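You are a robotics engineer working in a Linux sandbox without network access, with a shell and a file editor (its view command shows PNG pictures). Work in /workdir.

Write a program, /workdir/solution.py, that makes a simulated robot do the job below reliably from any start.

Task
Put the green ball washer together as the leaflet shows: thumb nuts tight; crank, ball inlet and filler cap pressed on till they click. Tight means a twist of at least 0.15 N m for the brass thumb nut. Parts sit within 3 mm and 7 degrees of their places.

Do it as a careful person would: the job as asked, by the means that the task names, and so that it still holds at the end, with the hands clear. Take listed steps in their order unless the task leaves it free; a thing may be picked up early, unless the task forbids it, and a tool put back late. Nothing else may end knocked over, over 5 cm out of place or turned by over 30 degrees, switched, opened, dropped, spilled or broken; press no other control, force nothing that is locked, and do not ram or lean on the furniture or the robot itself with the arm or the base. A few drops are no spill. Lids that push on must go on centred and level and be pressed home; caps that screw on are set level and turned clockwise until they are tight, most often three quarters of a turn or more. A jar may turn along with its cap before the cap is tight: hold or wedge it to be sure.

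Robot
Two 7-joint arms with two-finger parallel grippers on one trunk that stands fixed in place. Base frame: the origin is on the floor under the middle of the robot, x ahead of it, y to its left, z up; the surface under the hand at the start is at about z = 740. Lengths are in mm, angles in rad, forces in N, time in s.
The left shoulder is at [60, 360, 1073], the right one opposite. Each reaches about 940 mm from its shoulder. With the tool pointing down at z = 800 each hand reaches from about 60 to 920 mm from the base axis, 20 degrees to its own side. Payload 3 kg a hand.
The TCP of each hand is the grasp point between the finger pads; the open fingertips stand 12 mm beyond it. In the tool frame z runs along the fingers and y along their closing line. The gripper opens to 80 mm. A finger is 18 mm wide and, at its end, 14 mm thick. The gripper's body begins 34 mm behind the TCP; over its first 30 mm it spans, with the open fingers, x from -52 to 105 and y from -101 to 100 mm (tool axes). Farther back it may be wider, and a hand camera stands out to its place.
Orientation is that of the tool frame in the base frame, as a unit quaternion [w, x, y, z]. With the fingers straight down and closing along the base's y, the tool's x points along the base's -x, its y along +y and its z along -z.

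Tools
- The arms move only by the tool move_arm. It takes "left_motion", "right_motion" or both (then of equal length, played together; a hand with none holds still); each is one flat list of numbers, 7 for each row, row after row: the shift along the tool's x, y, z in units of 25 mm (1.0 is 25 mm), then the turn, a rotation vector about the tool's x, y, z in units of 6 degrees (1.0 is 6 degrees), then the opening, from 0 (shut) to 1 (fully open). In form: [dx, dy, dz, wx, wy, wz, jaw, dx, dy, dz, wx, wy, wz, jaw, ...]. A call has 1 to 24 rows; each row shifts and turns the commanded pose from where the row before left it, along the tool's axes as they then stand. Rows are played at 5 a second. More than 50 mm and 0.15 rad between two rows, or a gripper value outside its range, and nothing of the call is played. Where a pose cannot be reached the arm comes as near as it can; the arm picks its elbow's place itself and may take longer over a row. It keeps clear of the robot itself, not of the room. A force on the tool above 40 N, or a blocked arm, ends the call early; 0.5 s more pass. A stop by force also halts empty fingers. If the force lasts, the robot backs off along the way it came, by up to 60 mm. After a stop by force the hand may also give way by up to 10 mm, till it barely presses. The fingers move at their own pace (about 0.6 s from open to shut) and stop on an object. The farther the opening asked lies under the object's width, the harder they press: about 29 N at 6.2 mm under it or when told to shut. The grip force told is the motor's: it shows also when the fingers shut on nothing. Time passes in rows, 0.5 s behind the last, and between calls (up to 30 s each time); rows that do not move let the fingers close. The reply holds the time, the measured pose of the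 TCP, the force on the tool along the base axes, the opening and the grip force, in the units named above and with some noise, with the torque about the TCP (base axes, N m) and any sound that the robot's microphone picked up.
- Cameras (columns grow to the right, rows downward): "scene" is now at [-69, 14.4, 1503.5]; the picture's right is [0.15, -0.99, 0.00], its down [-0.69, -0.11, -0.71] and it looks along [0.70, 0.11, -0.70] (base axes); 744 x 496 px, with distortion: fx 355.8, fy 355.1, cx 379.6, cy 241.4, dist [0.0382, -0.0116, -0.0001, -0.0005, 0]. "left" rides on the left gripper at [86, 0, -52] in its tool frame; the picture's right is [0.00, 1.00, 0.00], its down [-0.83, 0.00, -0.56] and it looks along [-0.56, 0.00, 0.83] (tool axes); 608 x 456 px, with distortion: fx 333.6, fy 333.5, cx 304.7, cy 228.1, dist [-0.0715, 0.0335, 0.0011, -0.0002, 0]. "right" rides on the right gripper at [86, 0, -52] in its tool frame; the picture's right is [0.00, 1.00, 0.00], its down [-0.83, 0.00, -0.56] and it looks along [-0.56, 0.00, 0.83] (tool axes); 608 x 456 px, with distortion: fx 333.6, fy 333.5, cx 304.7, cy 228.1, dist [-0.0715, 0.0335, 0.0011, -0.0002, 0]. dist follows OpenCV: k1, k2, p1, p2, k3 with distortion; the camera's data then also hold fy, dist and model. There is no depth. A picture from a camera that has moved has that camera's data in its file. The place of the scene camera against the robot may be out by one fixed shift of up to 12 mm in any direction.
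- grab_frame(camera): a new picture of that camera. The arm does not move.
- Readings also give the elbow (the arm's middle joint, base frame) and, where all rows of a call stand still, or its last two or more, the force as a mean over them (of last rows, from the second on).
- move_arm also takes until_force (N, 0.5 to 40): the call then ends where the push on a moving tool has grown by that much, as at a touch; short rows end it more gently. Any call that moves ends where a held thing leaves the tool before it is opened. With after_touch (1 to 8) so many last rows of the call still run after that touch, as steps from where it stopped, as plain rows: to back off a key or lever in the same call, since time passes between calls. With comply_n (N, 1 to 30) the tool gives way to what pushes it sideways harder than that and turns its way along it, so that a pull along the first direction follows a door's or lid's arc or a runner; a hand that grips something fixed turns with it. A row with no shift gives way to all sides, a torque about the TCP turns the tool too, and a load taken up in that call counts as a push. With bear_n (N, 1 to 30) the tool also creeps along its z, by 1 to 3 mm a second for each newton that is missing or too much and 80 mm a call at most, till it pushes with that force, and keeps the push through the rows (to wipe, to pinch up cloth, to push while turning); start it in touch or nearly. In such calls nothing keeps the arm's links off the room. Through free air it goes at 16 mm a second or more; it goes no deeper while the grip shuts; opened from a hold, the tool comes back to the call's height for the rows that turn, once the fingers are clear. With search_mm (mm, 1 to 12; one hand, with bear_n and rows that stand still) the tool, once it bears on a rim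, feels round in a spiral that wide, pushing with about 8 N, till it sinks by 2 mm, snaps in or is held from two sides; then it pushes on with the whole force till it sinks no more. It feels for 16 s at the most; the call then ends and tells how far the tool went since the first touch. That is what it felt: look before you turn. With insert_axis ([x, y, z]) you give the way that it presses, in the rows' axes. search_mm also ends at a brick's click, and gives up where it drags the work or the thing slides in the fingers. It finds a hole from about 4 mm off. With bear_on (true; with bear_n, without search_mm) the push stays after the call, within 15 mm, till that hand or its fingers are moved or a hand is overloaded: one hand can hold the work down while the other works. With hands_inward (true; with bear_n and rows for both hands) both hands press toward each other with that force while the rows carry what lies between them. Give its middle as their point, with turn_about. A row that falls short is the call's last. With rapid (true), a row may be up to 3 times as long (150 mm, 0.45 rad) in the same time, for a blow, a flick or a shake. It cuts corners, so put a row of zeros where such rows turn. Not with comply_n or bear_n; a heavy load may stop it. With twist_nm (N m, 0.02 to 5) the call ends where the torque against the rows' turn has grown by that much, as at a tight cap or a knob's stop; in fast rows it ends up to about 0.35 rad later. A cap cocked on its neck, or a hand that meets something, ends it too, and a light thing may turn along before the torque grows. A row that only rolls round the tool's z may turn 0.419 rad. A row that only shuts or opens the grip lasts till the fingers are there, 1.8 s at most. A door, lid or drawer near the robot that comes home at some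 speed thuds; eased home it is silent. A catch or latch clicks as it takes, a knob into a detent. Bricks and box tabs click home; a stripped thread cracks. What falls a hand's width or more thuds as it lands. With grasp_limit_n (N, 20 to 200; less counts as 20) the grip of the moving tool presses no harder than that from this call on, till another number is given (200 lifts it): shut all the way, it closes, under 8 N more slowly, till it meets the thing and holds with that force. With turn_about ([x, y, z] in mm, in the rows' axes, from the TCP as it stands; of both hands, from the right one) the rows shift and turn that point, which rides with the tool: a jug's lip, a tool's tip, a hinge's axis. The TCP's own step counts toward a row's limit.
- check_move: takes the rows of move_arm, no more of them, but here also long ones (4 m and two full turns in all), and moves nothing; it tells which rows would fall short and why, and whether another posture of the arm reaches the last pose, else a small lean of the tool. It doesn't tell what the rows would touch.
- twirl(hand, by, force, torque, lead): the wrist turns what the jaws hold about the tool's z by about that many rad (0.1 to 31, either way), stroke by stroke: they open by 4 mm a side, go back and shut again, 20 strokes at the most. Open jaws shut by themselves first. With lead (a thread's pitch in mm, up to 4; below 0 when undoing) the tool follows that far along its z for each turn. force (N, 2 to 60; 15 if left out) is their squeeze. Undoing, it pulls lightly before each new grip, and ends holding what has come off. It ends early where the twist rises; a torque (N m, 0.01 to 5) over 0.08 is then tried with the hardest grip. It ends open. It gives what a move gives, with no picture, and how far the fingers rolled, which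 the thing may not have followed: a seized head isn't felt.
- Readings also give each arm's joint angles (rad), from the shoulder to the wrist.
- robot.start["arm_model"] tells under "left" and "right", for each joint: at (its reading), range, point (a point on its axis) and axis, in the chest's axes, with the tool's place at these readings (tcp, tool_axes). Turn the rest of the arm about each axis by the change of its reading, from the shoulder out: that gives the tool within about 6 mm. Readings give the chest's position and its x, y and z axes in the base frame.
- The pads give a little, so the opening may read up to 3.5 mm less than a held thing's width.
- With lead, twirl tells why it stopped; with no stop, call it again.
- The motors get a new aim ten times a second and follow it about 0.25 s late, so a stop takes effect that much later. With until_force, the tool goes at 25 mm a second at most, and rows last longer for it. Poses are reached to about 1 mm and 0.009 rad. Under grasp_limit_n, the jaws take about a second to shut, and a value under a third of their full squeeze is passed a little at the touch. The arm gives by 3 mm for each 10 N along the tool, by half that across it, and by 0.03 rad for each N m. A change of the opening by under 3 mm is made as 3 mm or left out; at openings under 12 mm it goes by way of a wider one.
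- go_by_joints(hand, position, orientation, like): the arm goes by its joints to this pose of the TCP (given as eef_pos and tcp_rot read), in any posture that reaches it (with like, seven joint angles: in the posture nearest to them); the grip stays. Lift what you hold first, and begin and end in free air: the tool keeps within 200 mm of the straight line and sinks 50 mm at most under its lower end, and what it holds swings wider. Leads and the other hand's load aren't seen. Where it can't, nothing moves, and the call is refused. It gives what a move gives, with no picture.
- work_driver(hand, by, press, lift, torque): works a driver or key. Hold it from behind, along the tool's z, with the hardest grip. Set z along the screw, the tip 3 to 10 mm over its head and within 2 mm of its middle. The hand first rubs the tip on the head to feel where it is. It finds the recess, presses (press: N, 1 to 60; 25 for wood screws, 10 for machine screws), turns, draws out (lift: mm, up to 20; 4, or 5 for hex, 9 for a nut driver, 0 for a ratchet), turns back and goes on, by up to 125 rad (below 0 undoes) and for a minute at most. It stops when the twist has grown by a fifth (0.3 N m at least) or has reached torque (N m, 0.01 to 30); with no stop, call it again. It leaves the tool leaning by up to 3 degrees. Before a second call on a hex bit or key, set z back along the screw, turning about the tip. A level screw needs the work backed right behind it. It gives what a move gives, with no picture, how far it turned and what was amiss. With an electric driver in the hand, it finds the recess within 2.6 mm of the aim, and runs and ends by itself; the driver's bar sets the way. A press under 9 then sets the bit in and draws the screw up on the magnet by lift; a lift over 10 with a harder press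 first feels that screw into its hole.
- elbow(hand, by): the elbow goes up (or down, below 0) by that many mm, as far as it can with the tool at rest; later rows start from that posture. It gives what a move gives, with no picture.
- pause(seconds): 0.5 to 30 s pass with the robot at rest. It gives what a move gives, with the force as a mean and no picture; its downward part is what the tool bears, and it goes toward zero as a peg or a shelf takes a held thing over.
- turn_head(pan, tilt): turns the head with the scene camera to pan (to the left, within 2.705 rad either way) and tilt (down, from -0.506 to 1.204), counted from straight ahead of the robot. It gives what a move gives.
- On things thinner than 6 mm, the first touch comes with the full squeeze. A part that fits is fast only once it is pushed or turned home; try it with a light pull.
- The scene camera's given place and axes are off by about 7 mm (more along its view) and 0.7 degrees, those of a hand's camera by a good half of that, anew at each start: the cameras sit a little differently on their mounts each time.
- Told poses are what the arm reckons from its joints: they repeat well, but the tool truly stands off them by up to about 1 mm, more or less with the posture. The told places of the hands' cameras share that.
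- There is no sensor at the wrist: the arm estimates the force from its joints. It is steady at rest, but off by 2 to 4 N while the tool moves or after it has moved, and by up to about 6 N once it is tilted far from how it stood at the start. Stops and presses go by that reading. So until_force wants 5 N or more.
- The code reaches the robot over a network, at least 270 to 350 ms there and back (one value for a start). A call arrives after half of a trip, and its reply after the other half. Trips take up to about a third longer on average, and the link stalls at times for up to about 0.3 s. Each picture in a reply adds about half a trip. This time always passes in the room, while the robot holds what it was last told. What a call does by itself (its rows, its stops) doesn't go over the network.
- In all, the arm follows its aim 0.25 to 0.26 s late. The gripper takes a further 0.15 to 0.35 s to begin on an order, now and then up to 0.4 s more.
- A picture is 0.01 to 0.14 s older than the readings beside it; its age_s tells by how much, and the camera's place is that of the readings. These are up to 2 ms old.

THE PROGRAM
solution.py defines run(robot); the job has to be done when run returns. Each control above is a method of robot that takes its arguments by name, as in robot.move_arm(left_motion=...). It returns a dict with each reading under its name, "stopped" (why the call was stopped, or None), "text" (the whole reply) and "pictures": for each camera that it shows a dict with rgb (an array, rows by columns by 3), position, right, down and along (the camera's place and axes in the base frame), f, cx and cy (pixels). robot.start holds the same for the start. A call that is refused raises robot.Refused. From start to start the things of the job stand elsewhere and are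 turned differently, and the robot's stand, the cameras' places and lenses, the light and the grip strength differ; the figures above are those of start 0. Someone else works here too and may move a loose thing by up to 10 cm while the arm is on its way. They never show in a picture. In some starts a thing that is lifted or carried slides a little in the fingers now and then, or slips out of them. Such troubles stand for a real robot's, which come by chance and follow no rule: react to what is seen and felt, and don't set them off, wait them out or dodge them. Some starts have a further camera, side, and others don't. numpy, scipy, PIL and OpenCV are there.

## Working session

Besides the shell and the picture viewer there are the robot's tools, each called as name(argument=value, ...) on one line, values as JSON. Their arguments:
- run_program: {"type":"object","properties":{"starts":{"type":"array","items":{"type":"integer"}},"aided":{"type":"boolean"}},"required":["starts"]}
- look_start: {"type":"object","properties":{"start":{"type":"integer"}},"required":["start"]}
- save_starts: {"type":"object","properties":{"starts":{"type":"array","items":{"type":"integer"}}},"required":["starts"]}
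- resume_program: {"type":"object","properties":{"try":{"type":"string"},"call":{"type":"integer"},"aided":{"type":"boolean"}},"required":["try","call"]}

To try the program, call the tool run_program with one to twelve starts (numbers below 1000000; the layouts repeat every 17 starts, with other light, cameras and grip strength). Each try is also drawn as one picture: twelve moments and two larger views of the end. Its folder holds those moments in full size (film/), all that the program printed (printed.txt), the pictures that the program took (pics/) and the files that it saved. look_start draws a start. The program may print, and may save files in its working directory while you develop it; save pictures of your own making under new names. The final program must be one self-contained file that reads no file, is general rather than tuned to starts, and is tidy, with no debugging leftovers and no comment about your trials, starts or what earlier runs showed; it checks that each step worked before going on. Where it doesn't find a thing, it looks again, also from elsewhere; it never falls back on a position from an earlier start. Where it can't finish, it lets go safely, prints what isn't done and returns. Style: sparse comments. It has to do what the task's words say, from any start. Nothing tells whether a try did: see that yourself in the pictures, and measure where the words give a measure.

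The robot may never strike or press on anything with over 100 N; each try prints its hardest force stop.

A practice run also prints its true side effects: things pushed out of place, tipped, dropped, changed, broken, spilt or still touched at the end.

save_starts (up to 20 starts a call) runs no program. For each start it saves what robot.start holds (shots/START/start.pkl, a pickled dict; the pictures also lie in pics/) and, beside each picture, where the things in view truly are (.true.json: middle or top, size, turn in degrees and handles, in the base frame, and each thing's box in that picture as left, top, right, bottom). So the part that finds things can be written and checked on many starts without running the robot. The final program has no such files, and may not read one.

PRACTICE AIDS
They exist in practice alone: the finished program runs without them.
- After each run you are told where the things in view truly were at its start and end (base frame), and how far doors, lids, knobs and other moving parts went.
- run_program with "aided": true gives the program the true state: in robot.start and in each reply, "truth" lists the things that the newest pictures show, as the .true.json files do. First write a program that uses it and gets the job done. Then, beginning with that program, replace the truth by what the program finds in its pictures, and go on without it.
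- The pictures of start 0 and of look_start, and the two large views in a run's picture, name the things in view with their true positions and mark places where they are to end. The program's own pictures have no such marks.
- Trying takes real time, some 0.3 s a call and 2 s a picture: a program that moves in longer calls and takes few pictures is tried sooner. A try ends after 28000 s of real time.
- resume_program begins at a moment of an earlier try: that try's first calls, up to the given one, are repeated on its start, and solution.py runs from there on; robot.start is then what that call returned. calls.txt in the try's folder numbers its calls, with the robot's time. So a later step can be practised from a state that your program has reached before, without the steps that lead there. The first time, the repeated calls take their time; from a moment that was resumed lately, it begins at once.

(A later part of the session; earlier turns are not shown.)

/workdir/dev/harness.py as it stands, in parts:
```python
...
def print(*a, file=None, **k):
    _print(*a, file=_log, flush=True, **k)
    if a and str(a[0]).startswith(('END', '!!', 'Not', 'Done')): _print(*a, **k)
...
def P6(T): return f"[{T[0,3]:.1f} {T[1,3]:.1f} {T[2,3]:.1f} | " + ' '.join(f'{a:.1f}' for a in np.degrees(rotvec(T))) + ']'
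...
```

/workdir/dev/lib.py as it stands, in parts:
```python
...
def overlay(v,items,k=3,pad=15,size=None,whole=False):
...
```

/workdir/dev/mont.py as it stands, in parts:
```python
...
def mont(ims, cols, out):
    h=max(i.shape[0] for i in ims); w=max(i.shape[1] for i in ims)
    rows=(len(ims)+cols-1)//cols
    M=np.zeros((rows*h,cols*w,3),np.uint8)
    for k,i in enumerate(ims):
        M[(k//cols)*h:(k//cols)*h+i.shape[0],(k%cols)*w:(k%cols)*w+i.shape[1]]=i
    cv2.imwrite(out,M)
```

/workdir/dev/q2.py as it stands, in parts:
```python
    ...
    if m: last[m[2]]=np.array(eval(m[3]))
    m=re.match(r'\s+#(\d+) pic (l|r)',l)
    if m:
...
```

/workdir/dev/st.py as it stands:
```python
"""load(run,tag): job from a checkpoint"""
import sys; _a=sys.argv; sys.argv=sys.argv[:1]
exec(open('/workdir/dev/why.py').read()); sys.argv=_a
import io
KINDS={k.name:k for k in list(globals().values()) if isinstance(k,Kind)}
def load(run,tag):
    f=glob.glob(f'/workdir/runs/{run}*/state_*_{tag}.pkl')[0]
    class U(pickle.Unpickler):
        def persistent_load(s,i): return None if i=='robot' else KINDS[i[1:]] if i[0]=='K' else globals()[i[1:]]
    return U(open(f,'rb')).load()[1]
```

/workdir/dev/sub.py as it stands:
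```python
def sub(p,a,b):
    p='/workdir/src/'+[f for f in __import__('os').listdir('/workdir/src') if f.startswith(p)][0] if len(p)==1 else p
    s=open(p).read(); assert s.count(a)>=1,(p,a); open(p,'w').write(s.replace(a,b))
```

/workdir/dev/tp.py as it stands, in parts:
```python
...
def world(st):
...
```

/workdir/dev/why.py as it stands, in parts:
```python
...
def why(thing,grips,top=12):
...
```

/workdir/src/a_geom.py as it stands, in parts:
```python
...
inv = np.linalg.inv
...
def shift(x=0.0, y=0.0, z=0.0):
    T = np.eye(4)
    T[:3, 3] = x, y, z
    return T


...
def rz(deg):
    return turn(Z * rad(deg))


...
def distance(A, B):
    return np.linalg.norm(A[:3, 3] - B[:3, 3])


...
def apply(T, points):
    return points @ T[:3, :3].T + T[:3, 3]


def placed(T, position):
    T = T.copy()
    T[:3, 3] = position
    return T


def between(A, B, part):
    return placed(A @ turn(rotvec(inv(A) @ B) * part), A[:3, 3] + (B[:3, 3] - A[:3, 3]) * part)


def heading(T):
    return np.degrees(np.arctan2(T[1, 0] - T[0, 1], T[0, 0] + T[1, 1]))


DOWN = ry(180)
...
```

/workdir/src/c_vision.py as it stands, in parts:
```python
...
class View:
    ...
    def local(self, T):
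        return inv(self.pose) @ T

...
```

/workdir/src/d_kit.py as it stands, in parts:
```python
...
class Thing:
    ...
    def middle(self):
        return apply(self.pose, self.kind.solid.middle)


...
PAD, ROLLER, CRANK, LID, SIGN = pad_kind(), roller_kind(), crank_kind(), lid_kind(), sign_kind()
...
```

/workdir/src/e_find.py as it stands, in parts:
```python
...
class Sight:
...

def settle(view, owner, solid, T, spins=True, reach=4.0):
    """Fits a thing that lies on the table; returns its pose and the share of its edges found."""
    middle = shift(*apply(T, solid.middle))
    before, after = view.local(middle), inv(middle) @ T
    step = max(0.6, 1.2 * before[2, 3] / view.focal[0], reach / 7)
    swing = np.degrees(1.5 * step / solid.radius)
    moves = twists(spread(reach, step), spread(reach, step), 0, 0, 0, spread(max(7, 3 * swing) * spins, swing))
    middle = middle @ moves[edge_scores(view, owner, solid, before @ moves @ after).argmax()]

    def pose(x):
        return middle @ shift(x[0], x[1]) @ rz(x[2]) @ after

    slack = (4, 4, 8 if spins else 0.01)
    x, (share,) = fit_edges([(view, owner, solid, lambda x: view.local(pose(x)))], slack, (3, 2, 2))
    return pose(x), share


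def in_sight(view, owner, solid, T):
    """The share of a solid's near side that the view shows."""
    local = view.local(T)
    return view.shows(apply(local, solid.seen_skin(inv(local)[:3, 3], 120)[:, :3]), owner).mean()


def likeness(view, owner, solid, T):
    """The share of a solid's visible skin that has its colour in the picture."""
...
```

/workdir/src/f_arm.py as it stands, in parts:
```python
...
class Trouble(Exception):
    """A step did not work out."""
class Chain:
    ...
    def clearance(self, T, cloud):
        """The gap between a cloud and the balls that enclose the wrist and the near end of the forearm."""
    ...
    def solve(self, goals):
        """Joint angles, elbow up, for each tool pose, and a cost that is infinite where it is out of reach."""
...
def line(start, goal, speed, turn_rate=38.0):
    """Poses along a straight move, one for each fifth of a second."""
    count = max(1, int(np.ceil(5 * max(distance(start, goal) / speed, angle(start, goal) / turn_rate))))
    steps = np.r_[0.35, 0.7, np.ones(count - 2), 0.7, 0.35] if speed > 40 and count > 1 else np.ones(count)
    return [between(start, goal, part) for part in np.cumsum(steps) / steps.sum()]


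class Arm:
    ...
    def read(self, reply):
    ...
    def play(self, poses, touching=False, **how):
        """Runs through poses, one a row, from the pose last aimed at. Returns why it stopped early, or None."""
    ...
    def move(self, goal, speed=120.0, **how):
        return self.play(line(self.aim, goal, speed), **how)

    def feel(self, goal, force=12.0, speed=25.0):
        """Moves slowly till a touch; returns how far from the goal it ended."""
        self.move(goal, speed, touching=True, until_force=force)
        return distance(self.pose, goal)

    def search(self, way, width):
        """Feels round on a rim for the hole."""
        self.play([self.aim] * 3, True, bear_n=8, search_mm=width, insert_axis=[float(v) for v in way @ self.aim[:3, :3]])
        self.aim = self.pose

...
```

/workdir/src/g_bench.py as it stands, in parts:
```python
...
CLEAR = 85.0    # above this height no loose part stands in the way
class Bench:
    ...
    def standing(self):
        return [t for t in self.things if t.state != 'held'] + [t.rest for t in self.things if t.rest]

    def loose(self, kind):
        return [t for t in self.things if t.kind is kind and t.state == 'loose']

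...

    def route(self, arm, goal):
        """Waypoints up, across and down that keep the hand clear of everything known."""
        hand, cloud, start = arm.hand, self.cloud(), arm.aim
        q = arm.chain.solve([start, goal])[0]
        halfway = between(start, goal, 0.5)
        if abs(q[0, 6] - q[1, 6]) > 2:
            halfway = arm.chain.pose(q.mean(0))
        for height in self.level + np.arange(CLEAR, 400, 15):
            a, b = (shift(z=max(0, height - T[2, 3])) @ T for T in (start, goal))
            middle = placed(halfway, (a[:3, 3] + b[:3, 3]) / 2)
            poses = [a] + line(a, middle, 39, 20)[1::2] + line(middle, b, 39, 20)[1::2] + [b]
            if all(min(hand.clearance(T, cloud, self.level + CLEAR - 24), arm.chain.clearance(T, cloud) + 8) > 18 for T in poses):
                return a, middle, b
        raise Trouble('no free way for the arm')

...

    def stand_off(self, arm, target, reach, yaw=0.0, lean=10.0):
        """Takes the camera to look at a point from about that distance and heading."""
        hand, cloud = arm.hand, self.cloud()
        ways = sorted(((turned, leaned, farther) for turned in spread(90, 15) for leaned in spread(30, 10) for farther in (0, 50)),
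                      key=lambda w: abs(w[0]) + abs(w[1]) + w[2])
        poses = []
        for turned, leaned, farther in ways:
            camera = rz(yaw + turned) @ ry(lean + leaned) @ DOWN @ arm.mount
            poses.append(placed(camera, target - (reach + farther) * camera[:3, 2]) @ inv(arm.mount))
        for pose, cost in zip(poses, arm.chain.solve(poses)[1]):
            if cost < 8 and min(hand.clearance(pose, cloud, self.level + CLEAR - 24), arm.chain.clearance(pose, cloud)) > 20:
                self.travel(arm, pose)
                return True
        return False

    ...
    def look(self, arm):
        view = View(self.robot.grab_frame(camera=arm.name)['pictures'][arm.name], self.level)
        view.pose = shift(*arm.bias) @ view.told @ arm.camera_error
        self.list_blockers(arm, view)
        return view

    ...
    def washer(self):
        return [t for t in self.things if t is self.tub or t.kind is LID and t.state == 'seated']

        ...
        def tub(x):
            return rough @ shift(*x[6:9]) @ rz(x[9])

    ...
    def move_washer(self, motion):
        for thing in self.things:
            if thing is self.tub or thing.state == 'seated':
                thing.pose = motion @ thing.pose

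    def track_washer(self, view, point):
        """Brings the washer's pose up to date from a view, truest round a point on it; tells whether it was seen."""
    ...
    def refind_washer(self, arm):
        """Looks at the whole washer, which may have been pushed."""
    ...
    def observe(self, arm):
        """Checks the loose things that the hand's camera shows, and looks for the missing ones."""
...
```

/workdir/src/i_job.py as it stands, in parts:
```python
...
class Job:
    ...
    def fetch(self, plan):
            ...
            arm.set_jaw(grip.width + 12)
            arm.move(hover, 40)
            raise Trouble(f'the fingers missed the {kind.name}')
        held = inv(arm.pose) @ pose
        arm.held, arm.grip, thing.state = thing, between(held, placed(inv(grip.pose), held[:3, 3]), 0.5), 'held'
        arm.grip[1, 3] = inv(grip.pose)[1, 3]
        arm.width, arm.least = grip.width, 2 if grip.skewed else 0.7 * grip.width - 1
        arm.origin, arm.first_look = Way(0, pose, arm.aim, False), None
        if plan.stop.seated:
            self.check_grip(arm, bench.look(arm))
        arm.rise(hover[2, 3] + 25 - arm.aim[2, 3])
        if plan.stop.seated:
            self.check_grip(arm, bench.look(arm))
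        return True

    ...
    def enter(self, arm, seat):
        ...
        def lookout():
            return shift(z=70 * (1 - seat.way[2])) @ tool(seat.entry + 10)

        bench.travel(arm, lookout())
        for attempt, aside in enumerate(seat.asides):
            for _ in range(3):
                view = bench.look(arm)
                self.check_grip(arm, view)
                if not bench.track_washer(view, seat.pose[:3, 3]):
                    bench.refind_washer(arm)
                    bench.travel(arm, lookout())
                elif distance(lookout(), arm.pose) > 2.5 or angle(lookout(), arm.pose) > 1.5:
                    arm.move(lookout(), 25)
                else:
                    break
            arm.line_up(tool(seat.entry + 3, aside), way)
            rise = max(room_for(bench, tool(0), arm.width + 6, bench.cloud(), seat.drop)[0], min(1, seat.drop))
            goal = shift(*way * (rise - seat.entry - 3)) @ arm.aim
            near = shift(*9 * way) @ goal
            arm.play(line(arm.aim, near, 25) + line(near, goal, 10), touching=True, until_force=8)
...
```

```bash
cd /workdir; cat > /tmp/p2.py <<'EOF'
exec(open('/workdir/dev/sub.py').read())
s=open('/workdir/src/g_bench.py').read()
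a=s.index('    def route(self'); b=s.index('    def stand_off(')
s=s[:a]+'''    def tracks(self, arm, goal):
        """Ways over the table to a goal, the best first. A part is carried round the open tub, not over it."""
        ends = np.array([arm.aim[:2, 3], goal[:2, 3]])
        if not arm.held or arm.held.kind is LID or len(self.washer()) > 1:
            return [ends]
        ring = apply(self.tub.pose, np.array([(125, -85, 0), (0, -90, 0), (-125, -85, 0), (-125, 85, 0), (0, 90, 0), (125, 85, 0)]))

        def cost(track):
            points = np.concatenate([np.linspace(a, b, 40) for a, b in zip(track, track[1:])])
            x, y, _ = np.abs(apply(inv(self.tub.pose), np.c_[points, points[:, 0]])).T
            return np.linalg.norm(np.diff(points, axis=0), axis=1) @ np.where((x < 95) & (y < 62), 9, 1)[1:] + 40 * len(track)

        detours = [np.r_[ends[:1], ring[a:b, :2][::way], ends[1:]] for b in range(7) for a in range(b) for way in (1, -1)]
        return [min([ends, *detours], key=cost), ends]

    def route(self, arm, goal):
        """Waypoints up and across, to above a goal, that keep the hand clear of everything known."""
        hand, cloud, start = arm.hand, self.cloud(), arm.aim
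        q = arm.chain.solve([start, goal])[0]
        winding = abs(q[0, 6] - q[1, 6]) > 2
        halfway = arm.chain.pose(q.mean(0)) if winding else between(start, goal, 0.5)
        for track in self.tracks(arm, goal):
            marks = np.cumsum(np.r_[0, np.linalg.norm(np.diff(track, axis=0), axis=1) + 1e-6])
            marks /= marks[-1]
            parts = np.union1d(marks, [0.5] * int(winding))
            turned = [between(start, halfway, 2 * p) if p < 0.5 else between(halfway, goal, 2 * p - 1) for p in parts]
            for height in self.level + np.arange(CLEAR, 400, 15):
                heights = np.interp(parts, (0, 1), np.maximum(height, (start[2, 3], goal[2, 3])))
                places = np.c_[np.interp(parts, marks, track[:, 0]), np.interp(parts, marks, track[:, 1]), heights]
                way = [placed(T, place) for T, place in zip(turned, places)]
                poses = way + [T for leg in zip(way, way[1:]) for T in line(*leg, 39, 20)[1::2]]
                if all(min(hand.clearance(T, cloud, self.level + CLEAR - 24), arm.chain.clearance(T, cloud) + 8) > 18 for T in poses):
                    if len(track) == 2 or np.isfinite(arm.chain.solve(way[1:-1])[1]).all():
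                        return way
                    break
        raise Trouble('no free way for the arm')

    def travel(self, arm, goal, alone=True):
        for other in self.arms:
            if alone and other is not arm:
                self.park(other)
        arm.parked = False
        way = self.route(arm, goal)
        poses = line(arm.aim, way[0], 90) if distance(arm.aim, way[0]) > 1 else []
        if arm.play(poses + [T for leg in zip(way, way[1:]) for T in line(*leg, 170)]) or distance(arm.pose, way[-1]) > 8:
            raise Trouble('the arm did not get there')
        if distance(way[-1], goal) > 1 and arm.feel(goal) > 4:
            arm.move(shift(z=30) @ arm.aim, 40)
            raise Trouble('something is in the way')

    def park(self, arm):
        if not arm.parked:
            goal = shift(430, 470 * arm.side, self.level + 280) @ DOWN
            way = [arm.aim, *self.route(arm, goal), goal]
            arm.play([T for leg in zip(way, way[1:]) if not np.allclose(*leg) for T in line(*leg, 150)])
            arm.parked = True

'''+s[b:]
open('/workdir/src/g_bench.py','w').write(s)
sub('i','''                if not bench.track_washer(view, seat.pose[:3, 3]):
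                    bench.refind_washer(arm)
                    bench.travel(arm, lookout())
''','''                if seat.kind is not LID and not bench.track_washer(view, seat.pose[:3, 3]):
                    bench.refind_washer(arm)
                    bench.travel(arm, lookout())
''')
sub('i','''            if plan.stop.seated:
                seat.pose = inv(bench.tub.pose) @ plan.stop.pose
''','''            if plan.stop.seated:
                seat.pose = inv(bench.tub.pose) @ plan.stop.pose
            # The lid in the hand hides the tub, which is therefore looked at before.
            if seat.kind is LID:
                bench.refind_washer(plan.arm)
''')
EOF
python3 /tmp/p2.py; export OMP_NUM_THREADS=1 OPENBLAS_NUM_THREADS=1; cat dev/lib.py dev/truth.py; grep -n "lid" -A14 runs/031_start120/log.txt | sed -n '/===== lid/,/===== near right/p' | cut -c1-220 | head -60
```

```text
import sys,glob,time,json,os,pickle; sys.path.insert(0,'/workdir/dev')
from mont import mont
for _f in sorted(glob.glob('/workdir/src/*.py')): exec(compile(open(_f).read(),_f,'exec'))
np.set_printoptions(suppress=True,precision=2,linewidth=200); spotted=note=lambda *a:None
CAL={0:{'right':np.array([-1.013,-0.718,-3.963,-.363,-.247,.222]),'left':np.array([2.135,-0.684,-1.02,-.547,.379,-.057])},
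     7:{'right':np.array([2.489,-2.893,-4.444,-.103,-.548,.017]),'left':np.array([-4.301,1.965,2.829,-.197,-.336,.207])}}
def loadv(path,cal=True):
    p=json.load(open(path+'.json')); p['rgb']=cv2.imread(path+'.png')[...,::-1].copy(); v=View(p); v.name=path.split('/')[-1]
    v.hand=v.name.split('_')[1]
    if cal and v.hand!='scene': v.pose=v.told@twist(CAL[int(path.split('_start')[1].split('/')[0])][v.hand])
    return v
def V(n,run='007_start0',cal=True):
    return loadv(glob.glob(f'/workdir/runs/{run}/pics/{n:03d}_*.png')[0][:-4],cal)
PAL=np.array([(110,110,110),(0,170,0),(255,60,0),(0,230,255),(0,0,255),(0,0,0),(255,255,255),(40,100,160),(160,110,90),(255,255,0)],np.uint8)
def bright(v): return np.clip(255*(np.clip(v.tone,0,999)/190)**.7,0,255).astype(np.uint8)[...,::-1].copy()
def overlay(v,items,k=3,pad=15,size=None,whole=False):
    pts=[]
    for s,T in items:
        p=s.seen_edges(inv(T)[:3,3])[0]; q=apply(T,p); pts.append(v.project(q[v.shows(q,T)]))
    uv=np.concatenate(pts) if pts else np.zeros((0,2))
    if len(uv)==0 or whole: lo,hi=np.zeros(2),v.size*1.
    else: lo=uv.min(0)-pad; hi=uv.max(0)+pad
    if size: k=size/(hi-lo).max()
    M=np.array([[-k,0,hi[0]*k],[0,-k,hi[1]*k]])
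    im=cv2.warpAffine(bright(v),M,tuple(((hi-lo)*k).astype(int)),flags=cv2.INTER_CUBIC)
    for p in uv: cv2.circle(im,tuple(np.round((hi-p)*k*16).astype(int)),10 if k<2 else 14,(0,0,255),-1,cv2.LINE_AA,4)
    cv2.putText(im,getattr(v,'name',''),(3,14),0,.5,(0,255,255),1)
    return im
NAMES={'blue brush pad':PAD,'white lower bearing':LOWER,'black upper bearing':UPPER,'cream brush roller':ROLLER,'green washer lid':LID,'white flag sign':SIGN,'red-handled crank':CRANK,'brass thumb nut':NUT,'yellow ball inlet':INLET,'blue filler cap':CAP}
def truth_of(st):
    out={}
    for f in glob.glob(f'/workdir/shots/{st}/pics/*.true.json'):
        for t in json.load(open(f))['things']:
            if t['name'] in NAMES: out[tuple(t['centre'])]=(NAMES[t['name']],np.array(t['centre']),t['yaw']+(0 if NAMES[t['name']] in (ROLLER,CRANK) else 90))
    return list(out.values())
def fingers(v,o=80.1):
    M=np.eye(4); M[:3,:3]=np.array([[0,1,0],[-.827,0,-.562],[-.562,0,.827]]).T; M[:3,3]=86.3,0,-51.6
    C=inv(M@inv(v.told)@v.pose)
    return [('hand',FINGER,C@F@shift(y=o/2)) for F in (np.eye(4),rz(180))]
402:===== lid
403:PLAN lid 0.1s cost 0.4 left w70.6  tool [700.4 252.4 760.4 | -0.0 -0.0 -2.3] -> [726.7 50.8 860.2 | -0.0 -0.0 -1.3]
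404-  #229 503s move r n24 [432.3, -461.3, 1017.5] F[2.3, 1.4, -1.0]  o25.6 g0.1 q3 -0.0  
405-  #230 504s move r n1 [428.5, -468.9, 1019.5] F[1.8, 1.1, -0.2]  o25.6 g0.2 q3 -0.0  
406-  #231 508s move l n15 [700.8, 254.6, 840.9] F[-0.6, 0.4, 1.3]  o80.0 g0.2 q3 0.5  
407-  #232 pic left
408:     spot lid [684.8 252.8 752.9] up [0 0 1] yaw -2 0.69+0.50 vis 0.90 range 155 next [0 0 1] 0.60+0.46
409:     observe 0.9s cap0.7 +lid LOST lid [694.39 252.61 752.9 ]
410-  #233 510s move l n2 [691.5, 253.0, 841.6] F[0.3, 0.9, 0.3]  o80.0 g0.1 q3 0.5  
411-  #234 514s move l n17 [691.0, 253.4, 759.7] F[1.3, 0.0, -0.9]  o80.0 g0.0 q3 0.4 {'until_force': 10} 
412-  #235 516s move l n1 [690.9, 253.4, 759.8] F[-0.3, 0.0, 0.6]  o69.8 g34.6 q3 0.4  
413-  #236 pic left
414:     fit lid [-1.1 -0.1 -0.0 | -0.2 -0.6 -0.1] share 0.44 like 0.87
415-  #237 520s move l n12 [690.8, 253.5, 865.7] F[0.8, 0.9, -2.6]  o69.8 g35.6 q3 0.5  
416-  #238 pic left
417:     fit lid [0.1 0.0 -0.0 | -0.1 0.1 -0.1] share 0.42 like 0.87
418-  #239 524s move l n13 [727.4, 50.9, 899.5] F[-0.4, 2.2, -3.0]  o69.8 g35.1 q3 0.5  
419-  #240 525s move l n3 [727.5, 51.1, 886.4] F[0.1, 0.0, -2.4]  o69.8 g35.4 q3 0.5 {'until_force': 12.0} 
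420-  #241 pic left
421:     fit lid [0.0 0.0 -0.0 | -0.0 -0.0 -0.1] share 0.44 like 0.94
422-     washer [0. 0. 0.] [0.]
423-  #242 528s move l n8 [680.8, 55.1, 1049.4] F[0.1, -0.6, -3.3]  o69.8 g35.5 q3 0.6  
424-  #243 pic left
425-  #244 531s move l n7 [727.9, 50.8, 900.6] F[0.9, -0.3, -0.4]  o69.8 g35.1 q3 0.5  
426-  #245 532s move l n3 [727.8, 50.8, 886.9] F[1.3, -0.3, -0.7]  o69.8 g35.1 q3 0.5 {'until_force': 12.0} 
427-  #246 pic left
428:     fit lid [0.0 0.0 -0.0 | -0.0 0.0 -0.0] share 0.46 like 0.94
429-     washer [0. 0. 0.] [0.]
430-  #247 536s move l n8 [681.3, 55.2, 1050.5] F[0.6, 0.1, -3.1]  o69.8 g34.8 q3 0.6  
431-  #248 pic left
432-  #249 538s move l n7 [727.3, 50.4, 899.7] F[-0.1, -0.9, -1.1]  o69.8 g35.1 q3 0.5  
433-  #250 540s move l n3 [727.7, 50.7, 886.6] F[0.9, -0.5, -1.5]  o69.8 g35.1 q3 0.5 {'until_force': 12.0} 
434-  #251 pic left
435:     fit lid [0.1 -0.0 -0.0 | 0.0 0.0 0.0] share 0.48 like 0.94
436-     washer [0. 0. 0.] [0.]
437-  #252 543s move l n8 [681.3, 54.1, 1050.7] F[0.4, -0.5, -3.6]  o69.8 g35.5 q3 0.6  
438-  #253 pic left
439-  #254 546s move l n7 [727.5, 50.6, 900.3] F[0.5, 0.1, -1.4]  o69.8 g34.8 q3 0.5  
440-  #255 547s move l n3 [727.1, 50.7, 886.1] F[-0.3, 0.5, 0.2]  o69.8 g35.4 q3 0.5 {'until_force': 12.0} 
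441-  #256 548s move l n2 [727.4, 51.4, 878.6] F[1.6, -0.8, -0.8]  o69.8 g34.7 q3 0.5  
442-  #257 550s move l n3 [727.6, 50.3, 879.4] F[-0.3, 1.3, -0.6]  o69.8 g35.1 q3 0.5  
443-  #258 551s move l n3 [727.3, 50.7, 879.4] F[0.3, 1.9, -2.7]  o69.8 g34.7 q3 0.5  
444-  #259 553s move l n8 [728.4, 50.2, 875.7] F[1.0, -1.3, -0.4]  o69.8 g35.1 q3 0.5 {'until_force': 8} stopped in row 4 (left hand): TOUCH
445-   rise 0.0 left 16.1
446-  #260 570s move l n3 [725.0, 51.1, 875.6] F[-1.4, 1.9, 5.5]  o70.1 g35.1 q3 0.5 {'bear_n': 8, 'search_mm': 3, 'insert_axis': [-0.008722566629439323, -0.005873482619417627, 0.9999447079880539]} the left tool went sin
447-   SEARCHED [-2.63  0.29 16.04]
448-  #261 572s move l n9 [725.2, 51.6, 875.6] F[-0.5, 1.2, 0.9]  o69.8 g35.1 q3 0.5 {'until_force': 8} stopped in row 3 (left hand): TOUCH
449-  #262 573s move l n3 [724.9, 51.9, 886.2] F[1.7, -0.7, -2.6]  o69.8 g35.0 q3 0.5  
--
451:     fit lid [0.2 0.1 -0.0 | 0.2 0.0 0.1] share 0.46 like 0.94
452-     washer [0. 0. 0.] [0.]
453-  #264 576s move l n8 [681.1, 55.1, 1049.8] F[0.8, -0.3, -3.2]  o69.8 g34.7 q3 0.6  
454-  #265 pic left
455-  #266 579s move l n7 [727.0, 50.8, 899.9] F[-1.1, 0.6, -2.9]  o69.8 g35.0 q3 0.5  
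456-  #267 580s move l n3 [727.2, 51.8, 886.7] F[0.0, 0.7, -0.4]  o69.8 g34.3 q3 0.5 {'until_force': 12.0} 
457-  #268 pic left
458:     fit lid [0.0 -0.1 -0.0 | 0.1 -0.0 0.1] share 0.47 like 0.94
459-     washer [0. 0. 0.] [0.]
460-  #269 583s move l n8 [680.9, 55.1, 1049.5] F[0.9, 0.3, -3.2]  o69.8 g35.2 q3 0.6  
461-  #270 pic left
```

```bash
cd /workdir; cat dev/why.py | head -30; cat dev/show.py; cat dev/last.py; ls runs/031_start120/pics | head -8; ls runs/031_start120/*.pkl; cat dev/tcal.py
```

```text
import sys; sys.argv=sys.argv[:1]
exec(open('/workdir/dev/tp.py').read())
def why(thing,grips,top=12):
    k=thing.kind; cloud=b.cloud(thing); print(k.name,P6(thing.pose)); res=[]
    tools=[(g,thing.pose@T@g.pose) for g in grips for T in k.alike]; tools=[(g,T) for g,T in tools if T[2,2]<-.5 and abs(T[2,1])<.3]
    for arm in b.arms:
        q,c=arm.chain.solve([T for g,T in tools]); c2=arm.chain.solve([shift(z=90)@T for g,T in tools])[1]
        for (g,T),c,c2 in zip(tools,c,c2):
            if np.isfinite(c):
                h=bare_hand(round(g.width+12)); gaps={t.kind.name:round(float(h.clearance(T,apply(t.pose,t.kind.solid.cloud),0,12)),1) for t in b.standing() if t is not thing}
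                res.append((min(gaps.values()),arm.name,round(c,1),round(c2,1),g.width,P6(T@DOWN),{a:v for a,v in gaps.items() if v<12},'table',round(apply(T,h.corners)[:,2].min()-740,1),'wrist',round(arm.chain.clearance(T,cloud))))
    for r in sorted(res,key=lambda r:-r[0])[:top]: print('  ',*r)
    print(len(res),'reachable')
"""show.py RUN call[w|c] ... : overlays of the fits made in those pictures (w whole picture, c colour classes)"""
exec(open('/workdir/dev/lib.py').read())
KINDS={k.name:k for k in list(globals().values()) if isinstance(k,Kind)}
def load_run(run):
    d=glob.glob(f'/workdir/runs/{run}*')[0]
    pics,fits=pickle.load(open(d+'/fits.pkl','rb'))
    files=[f[:-4] for f in sorted(glob.glob(d+'/pics/*.png'),key=lambda f:int(f.split('/')[-1].split('_')[0])) if not f.split('/')[-1].startswith('000')]
    return dict(zip(pics[::-1],files[::-1])),fits
def view_of(files,fits,no):
    v=loadv(files[no],False); v.name=str(no); v.no=no
    for n,k,T,tag,bl in fits:
        if n==no: v.blockers=[(k2,KINDS[k2].solid if k2 in KINDS else FINGER,B) for k2,B in bl]; break
    return v
if __name__=='__main__':
    files,fits=load_run(sys.argv[1]); ims=[]; n=len(sys.argv)-2; size=760 if n<=2 else 600 if n<=6 else 420
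    for a in sys.argv[2:]:
        no=int(a.rstrip('wcnl')); v=view_of(files,fits,no)
        mine=[f for f in fits if f[0]==no]
        if 'l' in a: mine=mine[-1:]
        if 'c' in a: ims.append(cv2.resize(PAL[v.colours][::-1,::-1],None,fx=size/608,fy=size/608,interpolation=cv2.INTER_NEAREST)); continue
        pts=[]
        for _,k,T,tag,bl in mine:
            v.blockers=[(k2,KINDS[k2].solid if k2 in KINDS else FINGER,B) for k2,B in bl]
            q=apply(T,KINDS[k].solid.seen_edges(inv(T)[:3,3])[0]); pts.append(v.project(q[v.shows(q,'me')]))
        uv=np.concatenate(pts) if pts else np.zeros((0,2))
        lo,hi=(np.zeros(2),v.size*1.) if 'w' in a or not len(uv) else (uv.min(0)-25,uv.max(0)+25)
        k=size/(hi-lo).max()
        im=cv2.warpAffine(bright(v),np.array([[-k,0,hi[0]*k],[0,-k,hi[1]*k]]),tuple(((hi-lo)*k).astype(int)),flags=cv2.INTER_CUBIC)
        if 'n' not in a:
            for p in uv: cv2.circle(im,tuple(np.round((hi-p)*k*16).astype(int)),8 if k<2 else 13,(0,0,255),-1,cv2.LINE_AA,4)
        cv2.putText(im,a+' '+' '.join(f[3] for f in mine[-2:]),(3,14),0,.5,(0,255,255),1); ims.append(im)
    mont(ims,min(n,2 if n in (2,4) else 3 if n<=9 else 4),'/workdir/v/a.png')
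"""last.py RUN idx...: raw pictures by index in the pics folder (negative from the end)"""
exec(open('/workdir/dev/lib.py').read())
fs=sorted(glob.glob(glob.glob(f'/workdir/runs/{sys.argv[1]}*')[0]+'/pics/*.png'),key=lambda f:int(f.split('/')[-1].split('_')[0]))
ims=[]
for k in sys.argv[2:]:
    v=loadv(fs[int(k)][:-4],False); im=bright(v)[::-1,::-1].copy(); cv2.putText(im,v.name,(3,14),0,.5,(0,255,255),1); ims.append(cv2.resize(im,None,fx=.7,fy=.7,interpolation=cv2.INTER_AREA) if len(sys.argv)>6 else im)
mont(ims,2 if len(ims)<=4 else 3,'/workdir/v/a.png')
000_left.json
000_left.png
000_right.json
000_right.png
000_scene.json
000_scene.png
004_scene.json
004_scene.png
runs/031_start120/fits.pkl
runs/031_start120/state_0040_survey.pkl
runs/031_start120/state_0059_s0.pkl
runs/031_start120/state_0087_s1.pkl
runs/031_start120/state_0108_s2.pkl
runs/031_start120/state_0142_s3.pkl
runs/031_start120/state_0160_s4.pkl
runs/031_start120/state_0179_s5.pkl
runs/031_start120/state_0203_s6.pkl
runs/031_start120/state_0228_s7.pkl
runs/031_start120/state_0345_s8.pkl
runs/031_start120/state_0393_s9.pkl
runs/031_start120/state_0437_s10.pkl
runs/031_start120/state_0496_s11.pkl
runs/031_start120/state_0571_s12.pkl
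runs/031_start120/state_0593_s13.pkl
runs/031_start120/state_0613_s14.pkl
runs/031_start120/state_0635_s15.pkl
"""tcal.py RUNPREFIX...: replays the calibration on recorded pictures"""
runs=__import__('sys').argv[1:]
exec(open('/workdir/dev/why.py').read())
for d in sorted(sum([glob.glob(f'/workdir/runs/{r}*') for r in runs],[])):
    try: L=open(d+'/log.txt').read().split('\n')[:400]
    except OSError: continue
    fs=[f[:-4] for f in sorted(glob.glob(d+'/pics/*.png'),key=lambda f:int(f.split('/')[-1].split('_')[0])) if not f.split('/')[-1].startswith('000')]
    pics=[l for l in L if ' pic ' in l]; k=0; seq={'left':[],'right':[]}; scene=None
    for l in L:
        if ' pic ' in l:
            if k>=len(fs): break
            while not fs[k].endswith(l.split()[-1]): k+=1
            cur=fs[k]; k+=1
            if l.endswith('scene'): scene=cur
        if 'fit tub' in l and cur not in seq[cur.split('_')[-1]]: seq[cur.split('_')[-1]].append(cur)
        if l.startswith('CAL left'): break
    r=R(); r.start=pickle.load(open('/workdir/shots/0/start.pkl','rb')); b=Bench(r)
    v=loadv(scene,False); b.tub=Thing(TUB,find_tub(v),'fixed'); b.leaflet=Thing(LEAFLET,find_leaflet(v,b.tub),'fixed'); b.things=[b.tub,b.leaflet]
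    for arm in b.arms[::-1]:
        q=list(seq[arm.name]); m0=arm.mount.copy(); cur=[None]; sh=[]
        def so(*a):
            if not q: return False
            cur[0]=loadv(q.pop(0),False); arm.pose=cur[0].told@inv(m0); return True
        def look(arm):
            v=cur[0]; v.level=b.level; v.pose=v.told@arm.camera_error; b.list_blockers(arm,v); return v
        b.stand_off,b.look=so,look
        _fe=fit_edges; _fp=fit_pose; _ff=Bench.find_fingers; out=[]
        def fit_edges(s,slack,*a,**k):
            x,h=_fe(s,slack,*a,**k)
            if len(slack)>=10: out[:]=[np.round(h,2)]
            else: sh.append(round(h[0],2))
            return x,h
        ff=[]
        b.find_fingers=lambda arm,v:(_ff(b,arm,v),ff.append(arm.camera_error[:3,3].round(1)))
        t0=time.time()
        try: b.calibrate(arm)
        except Trouble as e: print('TROUBLE',e)
        fit_edges=_fe
        was=next(l for l in L if l.startswith('CAL '+arm.name)).split(']')[0][4:]
        print(d[-3:],was,'now',arm.camera_error[:3,3].round(1),'fingers',ff[0],'tub',b.tub.pose[:3,3].round(1),np.reshape(sh,(-1,3)).max(1),'min %.2f'%out[0].min() if out else '',f'{time.time()-t0:.0f}s',flush=True)
```

```bash
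cd /workdir; export OMP_NUM_THREADS=1 OPENBLAS_NUM_THREADS=1; cat > dev/ob.py <<'EOF'
"""replay helpers: j,b,arm=at(run,tag,call)"""
exec(open('/workdir/dev/st.py').read())
def picfile(run,call):
    d=glob.glob(f'/workdir/runs/{run}*')[0]
    pics,fits=pickle.load(open(d+'/fits.pkl','rb'))
    files=[f[:-4] for f in sorted(glob.glob(d+'/pics/*.png'),key=lambda f:int(f.split('/')[-1].split('_')[0])) if not f.split('/')[-1].startswith('000')]
    return dict(zip(pics[::-1],files[::-1]))[call]
def at(run,tag,call,opening=80):
    j=load(run,tag); b=j.bench; f=picfile(run,call)
    for t in b.things: t.__dict__.setdefault('share',0)
    class Fake:
        def grab_frame(s,camera):
            p=json.load(open(f+'.json')); p['rgb']=cv2.imread(f+'.png')[...,::-1].copy(); return {'pictures':{camera:p}}
    b.robot=Fake(); arm=b.arms[f.endswith('right')]; arm.opening=opening
    return j,b,arm
def draw(view,things,path='/workdir/v/a.png',k=1.5):
    view.name=''; cv2.imwrite(path,overlay(view,[(t.kind.solid,view.local(t.pose)) for t in things],k=k,whole=True))
EOF
cat > /tmp/o1.py <<'EOF'
exec(open('/workdir/dev/ob.py').read())
import re
for st in (118,120,121,122,123,124,125,126,127):
    L=open(f'/workdir/runs/031_start{st}/log.txt').read()
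    if '===== lid' not in L: continue
    call=int(re.search(r'#(\d+) pic',L[L.index('===== lid'):]).group(1))
    j,b,arm=at(f'031_start{st}','s7',call)
    lid=b.loose(LID)[0]; v=b.look(arm); p,sh=settle(v,lid,LID.solid,lid.pose)
    print(st,'old',lid.middle,round(lid.range),'settled',apply(p,LID.solid.middle),round(sh,2),'like',round(likeness(v,lid,LID.solid,v.local(p)),2),'vis',in_sight(v,lid,LID.solid,lid.pose))
    r=b.observe(arm); print('    new',[(t.middle,round(t.share,2)) for t in r if t.kind is LID])
EOF
python3 /tmp/o1.py
```

```text
118 old [698.98 223.75 753.11] 262 settled [698.   223.73 753.11] 0.91 like 0.91 vis 0.9469026548672567
    new [(array([698.  , 223.73, 753.11]), np.float64(0.91))]
120 old [694.39 252.61 752.9 ] 255 settled [694.05 252.42 752.9 ] 0.87 like 0.91 vis 0.9380530973451328
    new [(array([694.05, 252.42, 752.9 ]), np.float64(0.5))]
121 old [646.59 236.93 753.1 ] 240 settled [646.75 236.18 753.1 ] 0.91 like 0.91 vis 0.9292035398230089
    new [(array([646.75, 236.18, 753.1 ]), np.float64(0.56))]
122 old [647.93 236.69 753.45] 286 settled [647.94 236.51 753.45] 0.88 like 0.92 vis 0.9741379310344828
    new [(array([647.94, 236.51, 753.45]), np.float64(0.49))]
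123 old [653.93 219.84 753.25] 291 settled [654.4  219.91 753.25] 0.94 like 0.92 vis 1.0
    new [(array([654.4 , 219.91, 753.25]), np.float64(0.94))]
124 old [626.11 217.13 753.29] 281 settled [625.82 216.96 753.29] 0.83 like 0.91 vis 1.0
    new [(array([625.82, 216.96, 753.29]), np.float64(0.37))]
125 old [660.66 246.05 752.33] 256 settled [660.3  245.05 752.33] 0.9 like 0.91 vis 0.9911504424778761
    new [(array([660.3 , 245.05, 752.33]), np.float64(0.43))]
126 old [689.7  331.59 753.47] 305 settled [689.69 331.4  753.47] 0.87 like 0.91 vis 0.9734513274336283
    new [(array([689.69, 331.4 , 753.47]), np.float64(0.52))]
127 old [661.79 224.07 753.42] 293 settled [661.59 223.76 753.42] 0.85 like 0.91 vis 0.9380530973451328
    new [(array([661.58, 223.78, 753.42]), np.float64(0.86))]
```

```bash
cd /workdir; export OMP_NUM_THREADS=1 OPENBLAS_NUM_THREADS=1; grep -n "settle(" src/*; cat > /tmp/p3.py <<'EOF'
exec(open('/workdir/dev/sub.py').read())
sub('e','def settle(view, owner, solid, T, spins=True, reach=4.0):','def settle(view, owner, solid, T, spins):')
sub('e','''    step = max(0.6, 1.2 * before[2, 3] / view.focal[0], reach / 7)
''','''    reach = max(4, 0.11 * solid.radius)
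    step = max(0.6, 1.2 * before[2, 3] / view.focal[0], reach / 9)
''')
EOF
python3 /tmp/p3.py; python3 /tmp/o1.py
```

```text
src/e_find.py:91:def settle(view, owner, solid, T, spins=True, reach=4.0):
src/e_find.py:145:                T, share = settle(view, None, solid, T @ stand.pose, kind.spins(stand.pose))
src/g_bench.py:272:                pose, thing.share = settle(view, thing, solid, thing.pose, thing.kind.spins(thing.pose))Traceback (most recent call last):
  File "/tmp/o1.py", line 8, in <module>
    lid=b.loose(LID)[0]; v=b.look(arm); p,sh=settle(v,lid,LID.solid,lid.pose)
                                             ~~~~~~^^^^^^^^^^^^^^^^^^^^^^^^^^
TypeError: settle() missing 1 required positional argument: 'spins'
```

```bash
cd /workdir; export OMP_NUM_THREADS=1 OPENBLAS_NUM_THREADS=1; sed -i 's/LID.solid,lid.pose)$/LID.solid,lid.pose,True)/; s/p,sh=settle(v,lid,LID.solid,lid.pose)/p,sh=settle(v,lid,LID.solid,lid.pose,True)/; s/in_sight(v,lid,LID.solid,lid.pose,True)/in_sight(v,lid,LID.solid,lid.pose)/' /tmp/o1.py; python3 /tmp/o1.py
```

```text
118 old [698.98 223.75 753.11] 262 settled [698.   223.73 753.11] 0.91 like 0.91 vis 0.9469026548672567
    new [(array([698.  , 223.73, 753.11]), np.float64(0.91))]
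120 old [694.39 252.61 752.9 ] 255 settled [694.05 252.42 752.9 ] 0.87 like 0.91 vis 0.9380530973451328
    new [(array([694.05, 252.43, 752.9 ]), np.float64(0.87))]
121 old [646.59 236.93 753.1 ] 240 settled [646.75 236.18 753.1 ] 0.91 like 0.91 vis 0.9292035398230089
    new [(array([646.75, 236.18, 753.1 ]), np.float64(0.9))]
122 old [647.93 236.69 753.45] 286 settled [647.94 236.51 753.45] 0.88 like 0.92 vis 0.9741379310344828
    new [(array([647.94, 236.5 , 753.45]), np.float64(0.88))]
123 old [653.93 219.84 753.25] 291 settled [654.4  219.91 753.25] 0.94 like 0.92 vis 1.0
    new [(array([654.39, 219.94, 753.25]), np.float64(0.94))]
124 old [626.11 217.13 753.29] 281 settled [625.8  217.18 753.29] 0.77 like 0.91 vis 1.0
    new [(array([625.8 , 217.1 , 753.29]), np.float64(0.79))]
125 old [660.66 246.05 752.33] 256 settled [660.3  245.05 752.33] 0.9 like 0.91 vis 0.9911504424778761
    new [(array([660.3 , 245.05, 752.33]), np.float64(0.9))]
126 old [689.7  331.59 753.47] 305 settled [689.69 331.4  753.47] 0.87 like 0.91 vis 0.9734513274336283
    new [(array([689.69, 331.4 , 753.47]), np.float64(0.88))]
127 old [661.79 224.07 753.42] 293 settled [661.59 223.76 753.42] 0.85 like 0.91 vis 0.9380530973451328
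    new [(array([661.58, 223.77, 753.42]), np.float64(0.86))]
```

```bash
cd /workdir; export OMP_NUM_THREADS=1 OPENBLAS_NUM_THREADS=1; ls runs/031_start118/*.pkl; grep -n "pic\|washer\|=====\|Trouble" runs/031_start118/log.txt | sed -n '/===== near right/,$p' | cut -c1-120 | head -50
```

```text
runs/031_start118/fits.pkl
runs/031_start118/state_0036_survey.pkl
runs/031_start118/state_0053_s0.pkl
runs/031_start118/state_0070_s1.pkl
runs/031_start118/state_0091_s2.pkl
runs/031_start118/state_0109_s3.pkl
runs/031_start118/state_0129_s4.pkl
runs/031_start118/state_0147_s5.pkl
runs/031_start118/state_0192_s6.pkl
runs/031_start118/state_0216_s7.pkl
runs/031_start118/state_0251_s8.pkl
runs/031_start118/state_0299_s9.pkl
430:===== near right thumb nut
434:  #254 pic right
439:  #258 pic right
442:  #260 pic right
446:  #263 pic right
448:     washer [-1.12  0.01  0.01] [0.76 0.88]
494:  #299 pic right
495:     washer [-0.58 -2.28  0.56] [0.57 0.86]
497:===== near left thumb nut
501:  #302 pic left
506:  #306 pic left
509:  #308 pic left
513:  #311 pic left
515:     washer [0.16 0.87 0.6 ] [0.43 0.64]
541:  #335 pic left
542:     washer [-1.06 -0.05 -0.08] [0.   0.07]
546:  #338 pic left
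547:     washer [ 0.71 -1.29 -0.39] [0.26 0.22]
549:  #340 pic left
551:  #342 pic left
552:     washer [ 0.93 -1.67 -0.16] [0.31 0.17]
555:  #344 pic left
556:     washer [ 0.61 -0.65  0.06] [0.34 0.23]
558:Trouble: the near left thumb nut is not in its seat.
560:  #346 pic left
566:  #349 pic right
571:  #353 pic right
574:  #355 pic right
578:  #358 pic right
580:     washer [ 1.42 -0.63  0.01] [0.26 0.23]
582:  #360 pic right
585:  #363 pic right
587:     washer [ 1.34 -0.29 -0.1 ] [0.24 0.16]
589:  #365 pic right
592:  #368 pic right
594:     washer [ 1.63 -0.2  -0.12] [0.24 0.19]
596:  #370 pic right
609:  #381 pic right
612:     washer [ 1.78 -0.   -0.19] [0.21 0.21]
614:  #383 pic right
617:  #386 pic right
619:     washer [ 1.2  -0.21 -0.03] [0.21 0.18]
621:  #388 pic right
624:  #391 pic right
626:     washer [ 1.25 -0.48 -0.18] [0.2  0.16]
628:  #393 pic right
641:  #404 pic right
644:     washer [ 1.78 -0.17 -0.23] [0.22 0.17]
646:  #406 pic right
649:  #409 pic right
```

```bash
cd /workdir; export OMP_NUM_THREADS=1 OPENBLAS_NUM_THREADS=1; cat > /tmp/o2.py <<'EOF'
exec(open('/workdir/dev/ob.py').read())
rng=np.random.default_rng(0)
for run,tag,call in (('031_start118','s9',340),('031_start120','survey',8),('031_start120','survey',23)):
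  for k in range(4):
    try: j,b,arm=at(run,tag,call)
    except KeyError: print('no pic',call); break
    b.stand_off=lambda *a:True
    if k: b.move_washer(b.tub.pose@shift(*rng.uniform(-35,35,2))@rz(rng.uniform(-10,10))@inv(b.tub.pose))
    was=b.tub.pose; t0=time.time(); b.refind_washer(arm); print(run,P6(was),b.tub.pose[:3,3],heading(b.tub.pose).round(1),f'{time.time()-t0:.1f}s')
  if call==340: draw(b.look(arm),[t for t in b.things if t is b.tub or t.state=='seated'])
EOF
python3 /tmp/o2.py; grep -m12 " pic " runs/031_start120/log.txt
```

```text
     washer [-0.54 -0.48  0.25] [0.59 0.91]
031_start118 [718 49 741|0 0 1] [730.83  46.43 740.61] -3.0 0.3s
     washer [-0.15 -0.38  0.22] [0.6  0.91]
031_start118 [728 33 741|0 0 -8] [730.83  46.43 740.61] -3.0 0.2s
     washer [ 0.23 -0.48 -0.  ] [0.6  0.91]
031_start118 [684 71 741|0 0 9] [730.83  46.43 740.61] -3.0 0.2s
     washer [-0.68 -0.91  0.37] [0.59 0.91]
031_start118 [726 66 741|0 0 2] [730.83  46.43 740.61] -3.0 0.2s
no pic 8
no pic 23
  #3 pic scene
  #5 pic right
  #7 pic right
  #10 pic right
  #12 pic right
  #15 pic right
  #17 pic right
  #19 pic right
  #21 pic right
  #24 pic left
  #26 pic left
  #29 pic left
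```

View /workdir/v/a.png

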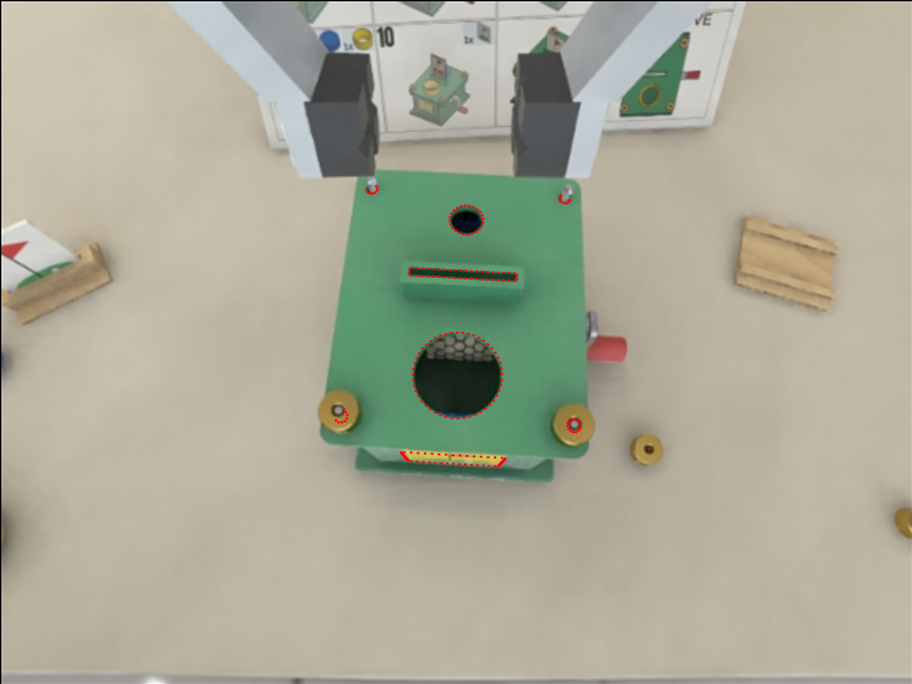

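```bash
cd /workdir; export OMP_NUM_THREADS=1 OPENBLAS_NUM_THREADS=1; cat > /tmp/m1.py <<'EOF'
exec(open('/workdir/dev/why.py').read())
def top(b,k=1.0):
    im=np.full((int(700*k),int(900*k),3),200,np.uint8)
    P=lambda p:np.c_[(550-p[:,1])*k,(1150-p[:,0])*k]
    for t in sorted(b.standing(),key=lambda t:t.middle[2]):
        s=t.kind.solid
        for piece,c in zip(np.split(apply(t.pose,s.corners),s.cuts),s.colours):
            cv2.fillConvexPoly(im,cv2.convexHull(P(piece).astype(np.int32)),tuple(int(v) for v in PAL[c]))
    cv2.line(im,(0,int(650*k)),(int(900*k),int(650*k)),(0,0,0))
    return im
ims=[]
for st in (11,12,14,7,9,0):
    b=world(st).bench; im=top(b,.6); cv2.putText(im,str(st),(5,20),0,.7,(0,0,0)); ims.append(im)
    print(st,'leaflet',P6(b.leaflet.pose),[(t.kind.name,t.middle[:2].round(),round(heading(t.pose))) for t in b.things if t.state=='loose' and t.middle[0]>800 and abs(t.middle[1]-b.tub.pose[1,3])<170])
mont(ims,3,'/workdir/v/a.png')
EOF
python3 /tmp/m1.py
```

```text
11 leaflet [904 3 740|0 0 6] [('brush pad', array([824., 177.]), 4), ('lower bearing', array([824., -56.]), -3)]
12 leaflet [948 145 740|0 0 2] [('brush pad', array([888., 253.]), 10), ('lower bearing', array([857.,  32.]), -25)]
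14 leaflet [936 210 740|0 0 14] [('brush pad', array([839., 268.]), -16), ('lower bearing', array([805.,  45.]), 32)]
7 leaflet [929 1 740|0 0 10] [('brush pad', array([846., 264.]), 0)]
9 leaflet [956 250 740|0 0 -2] []
0 leaflet [928 -80 740|0 0 12] [('brush pad', array([805., 197.]), 2)]
```

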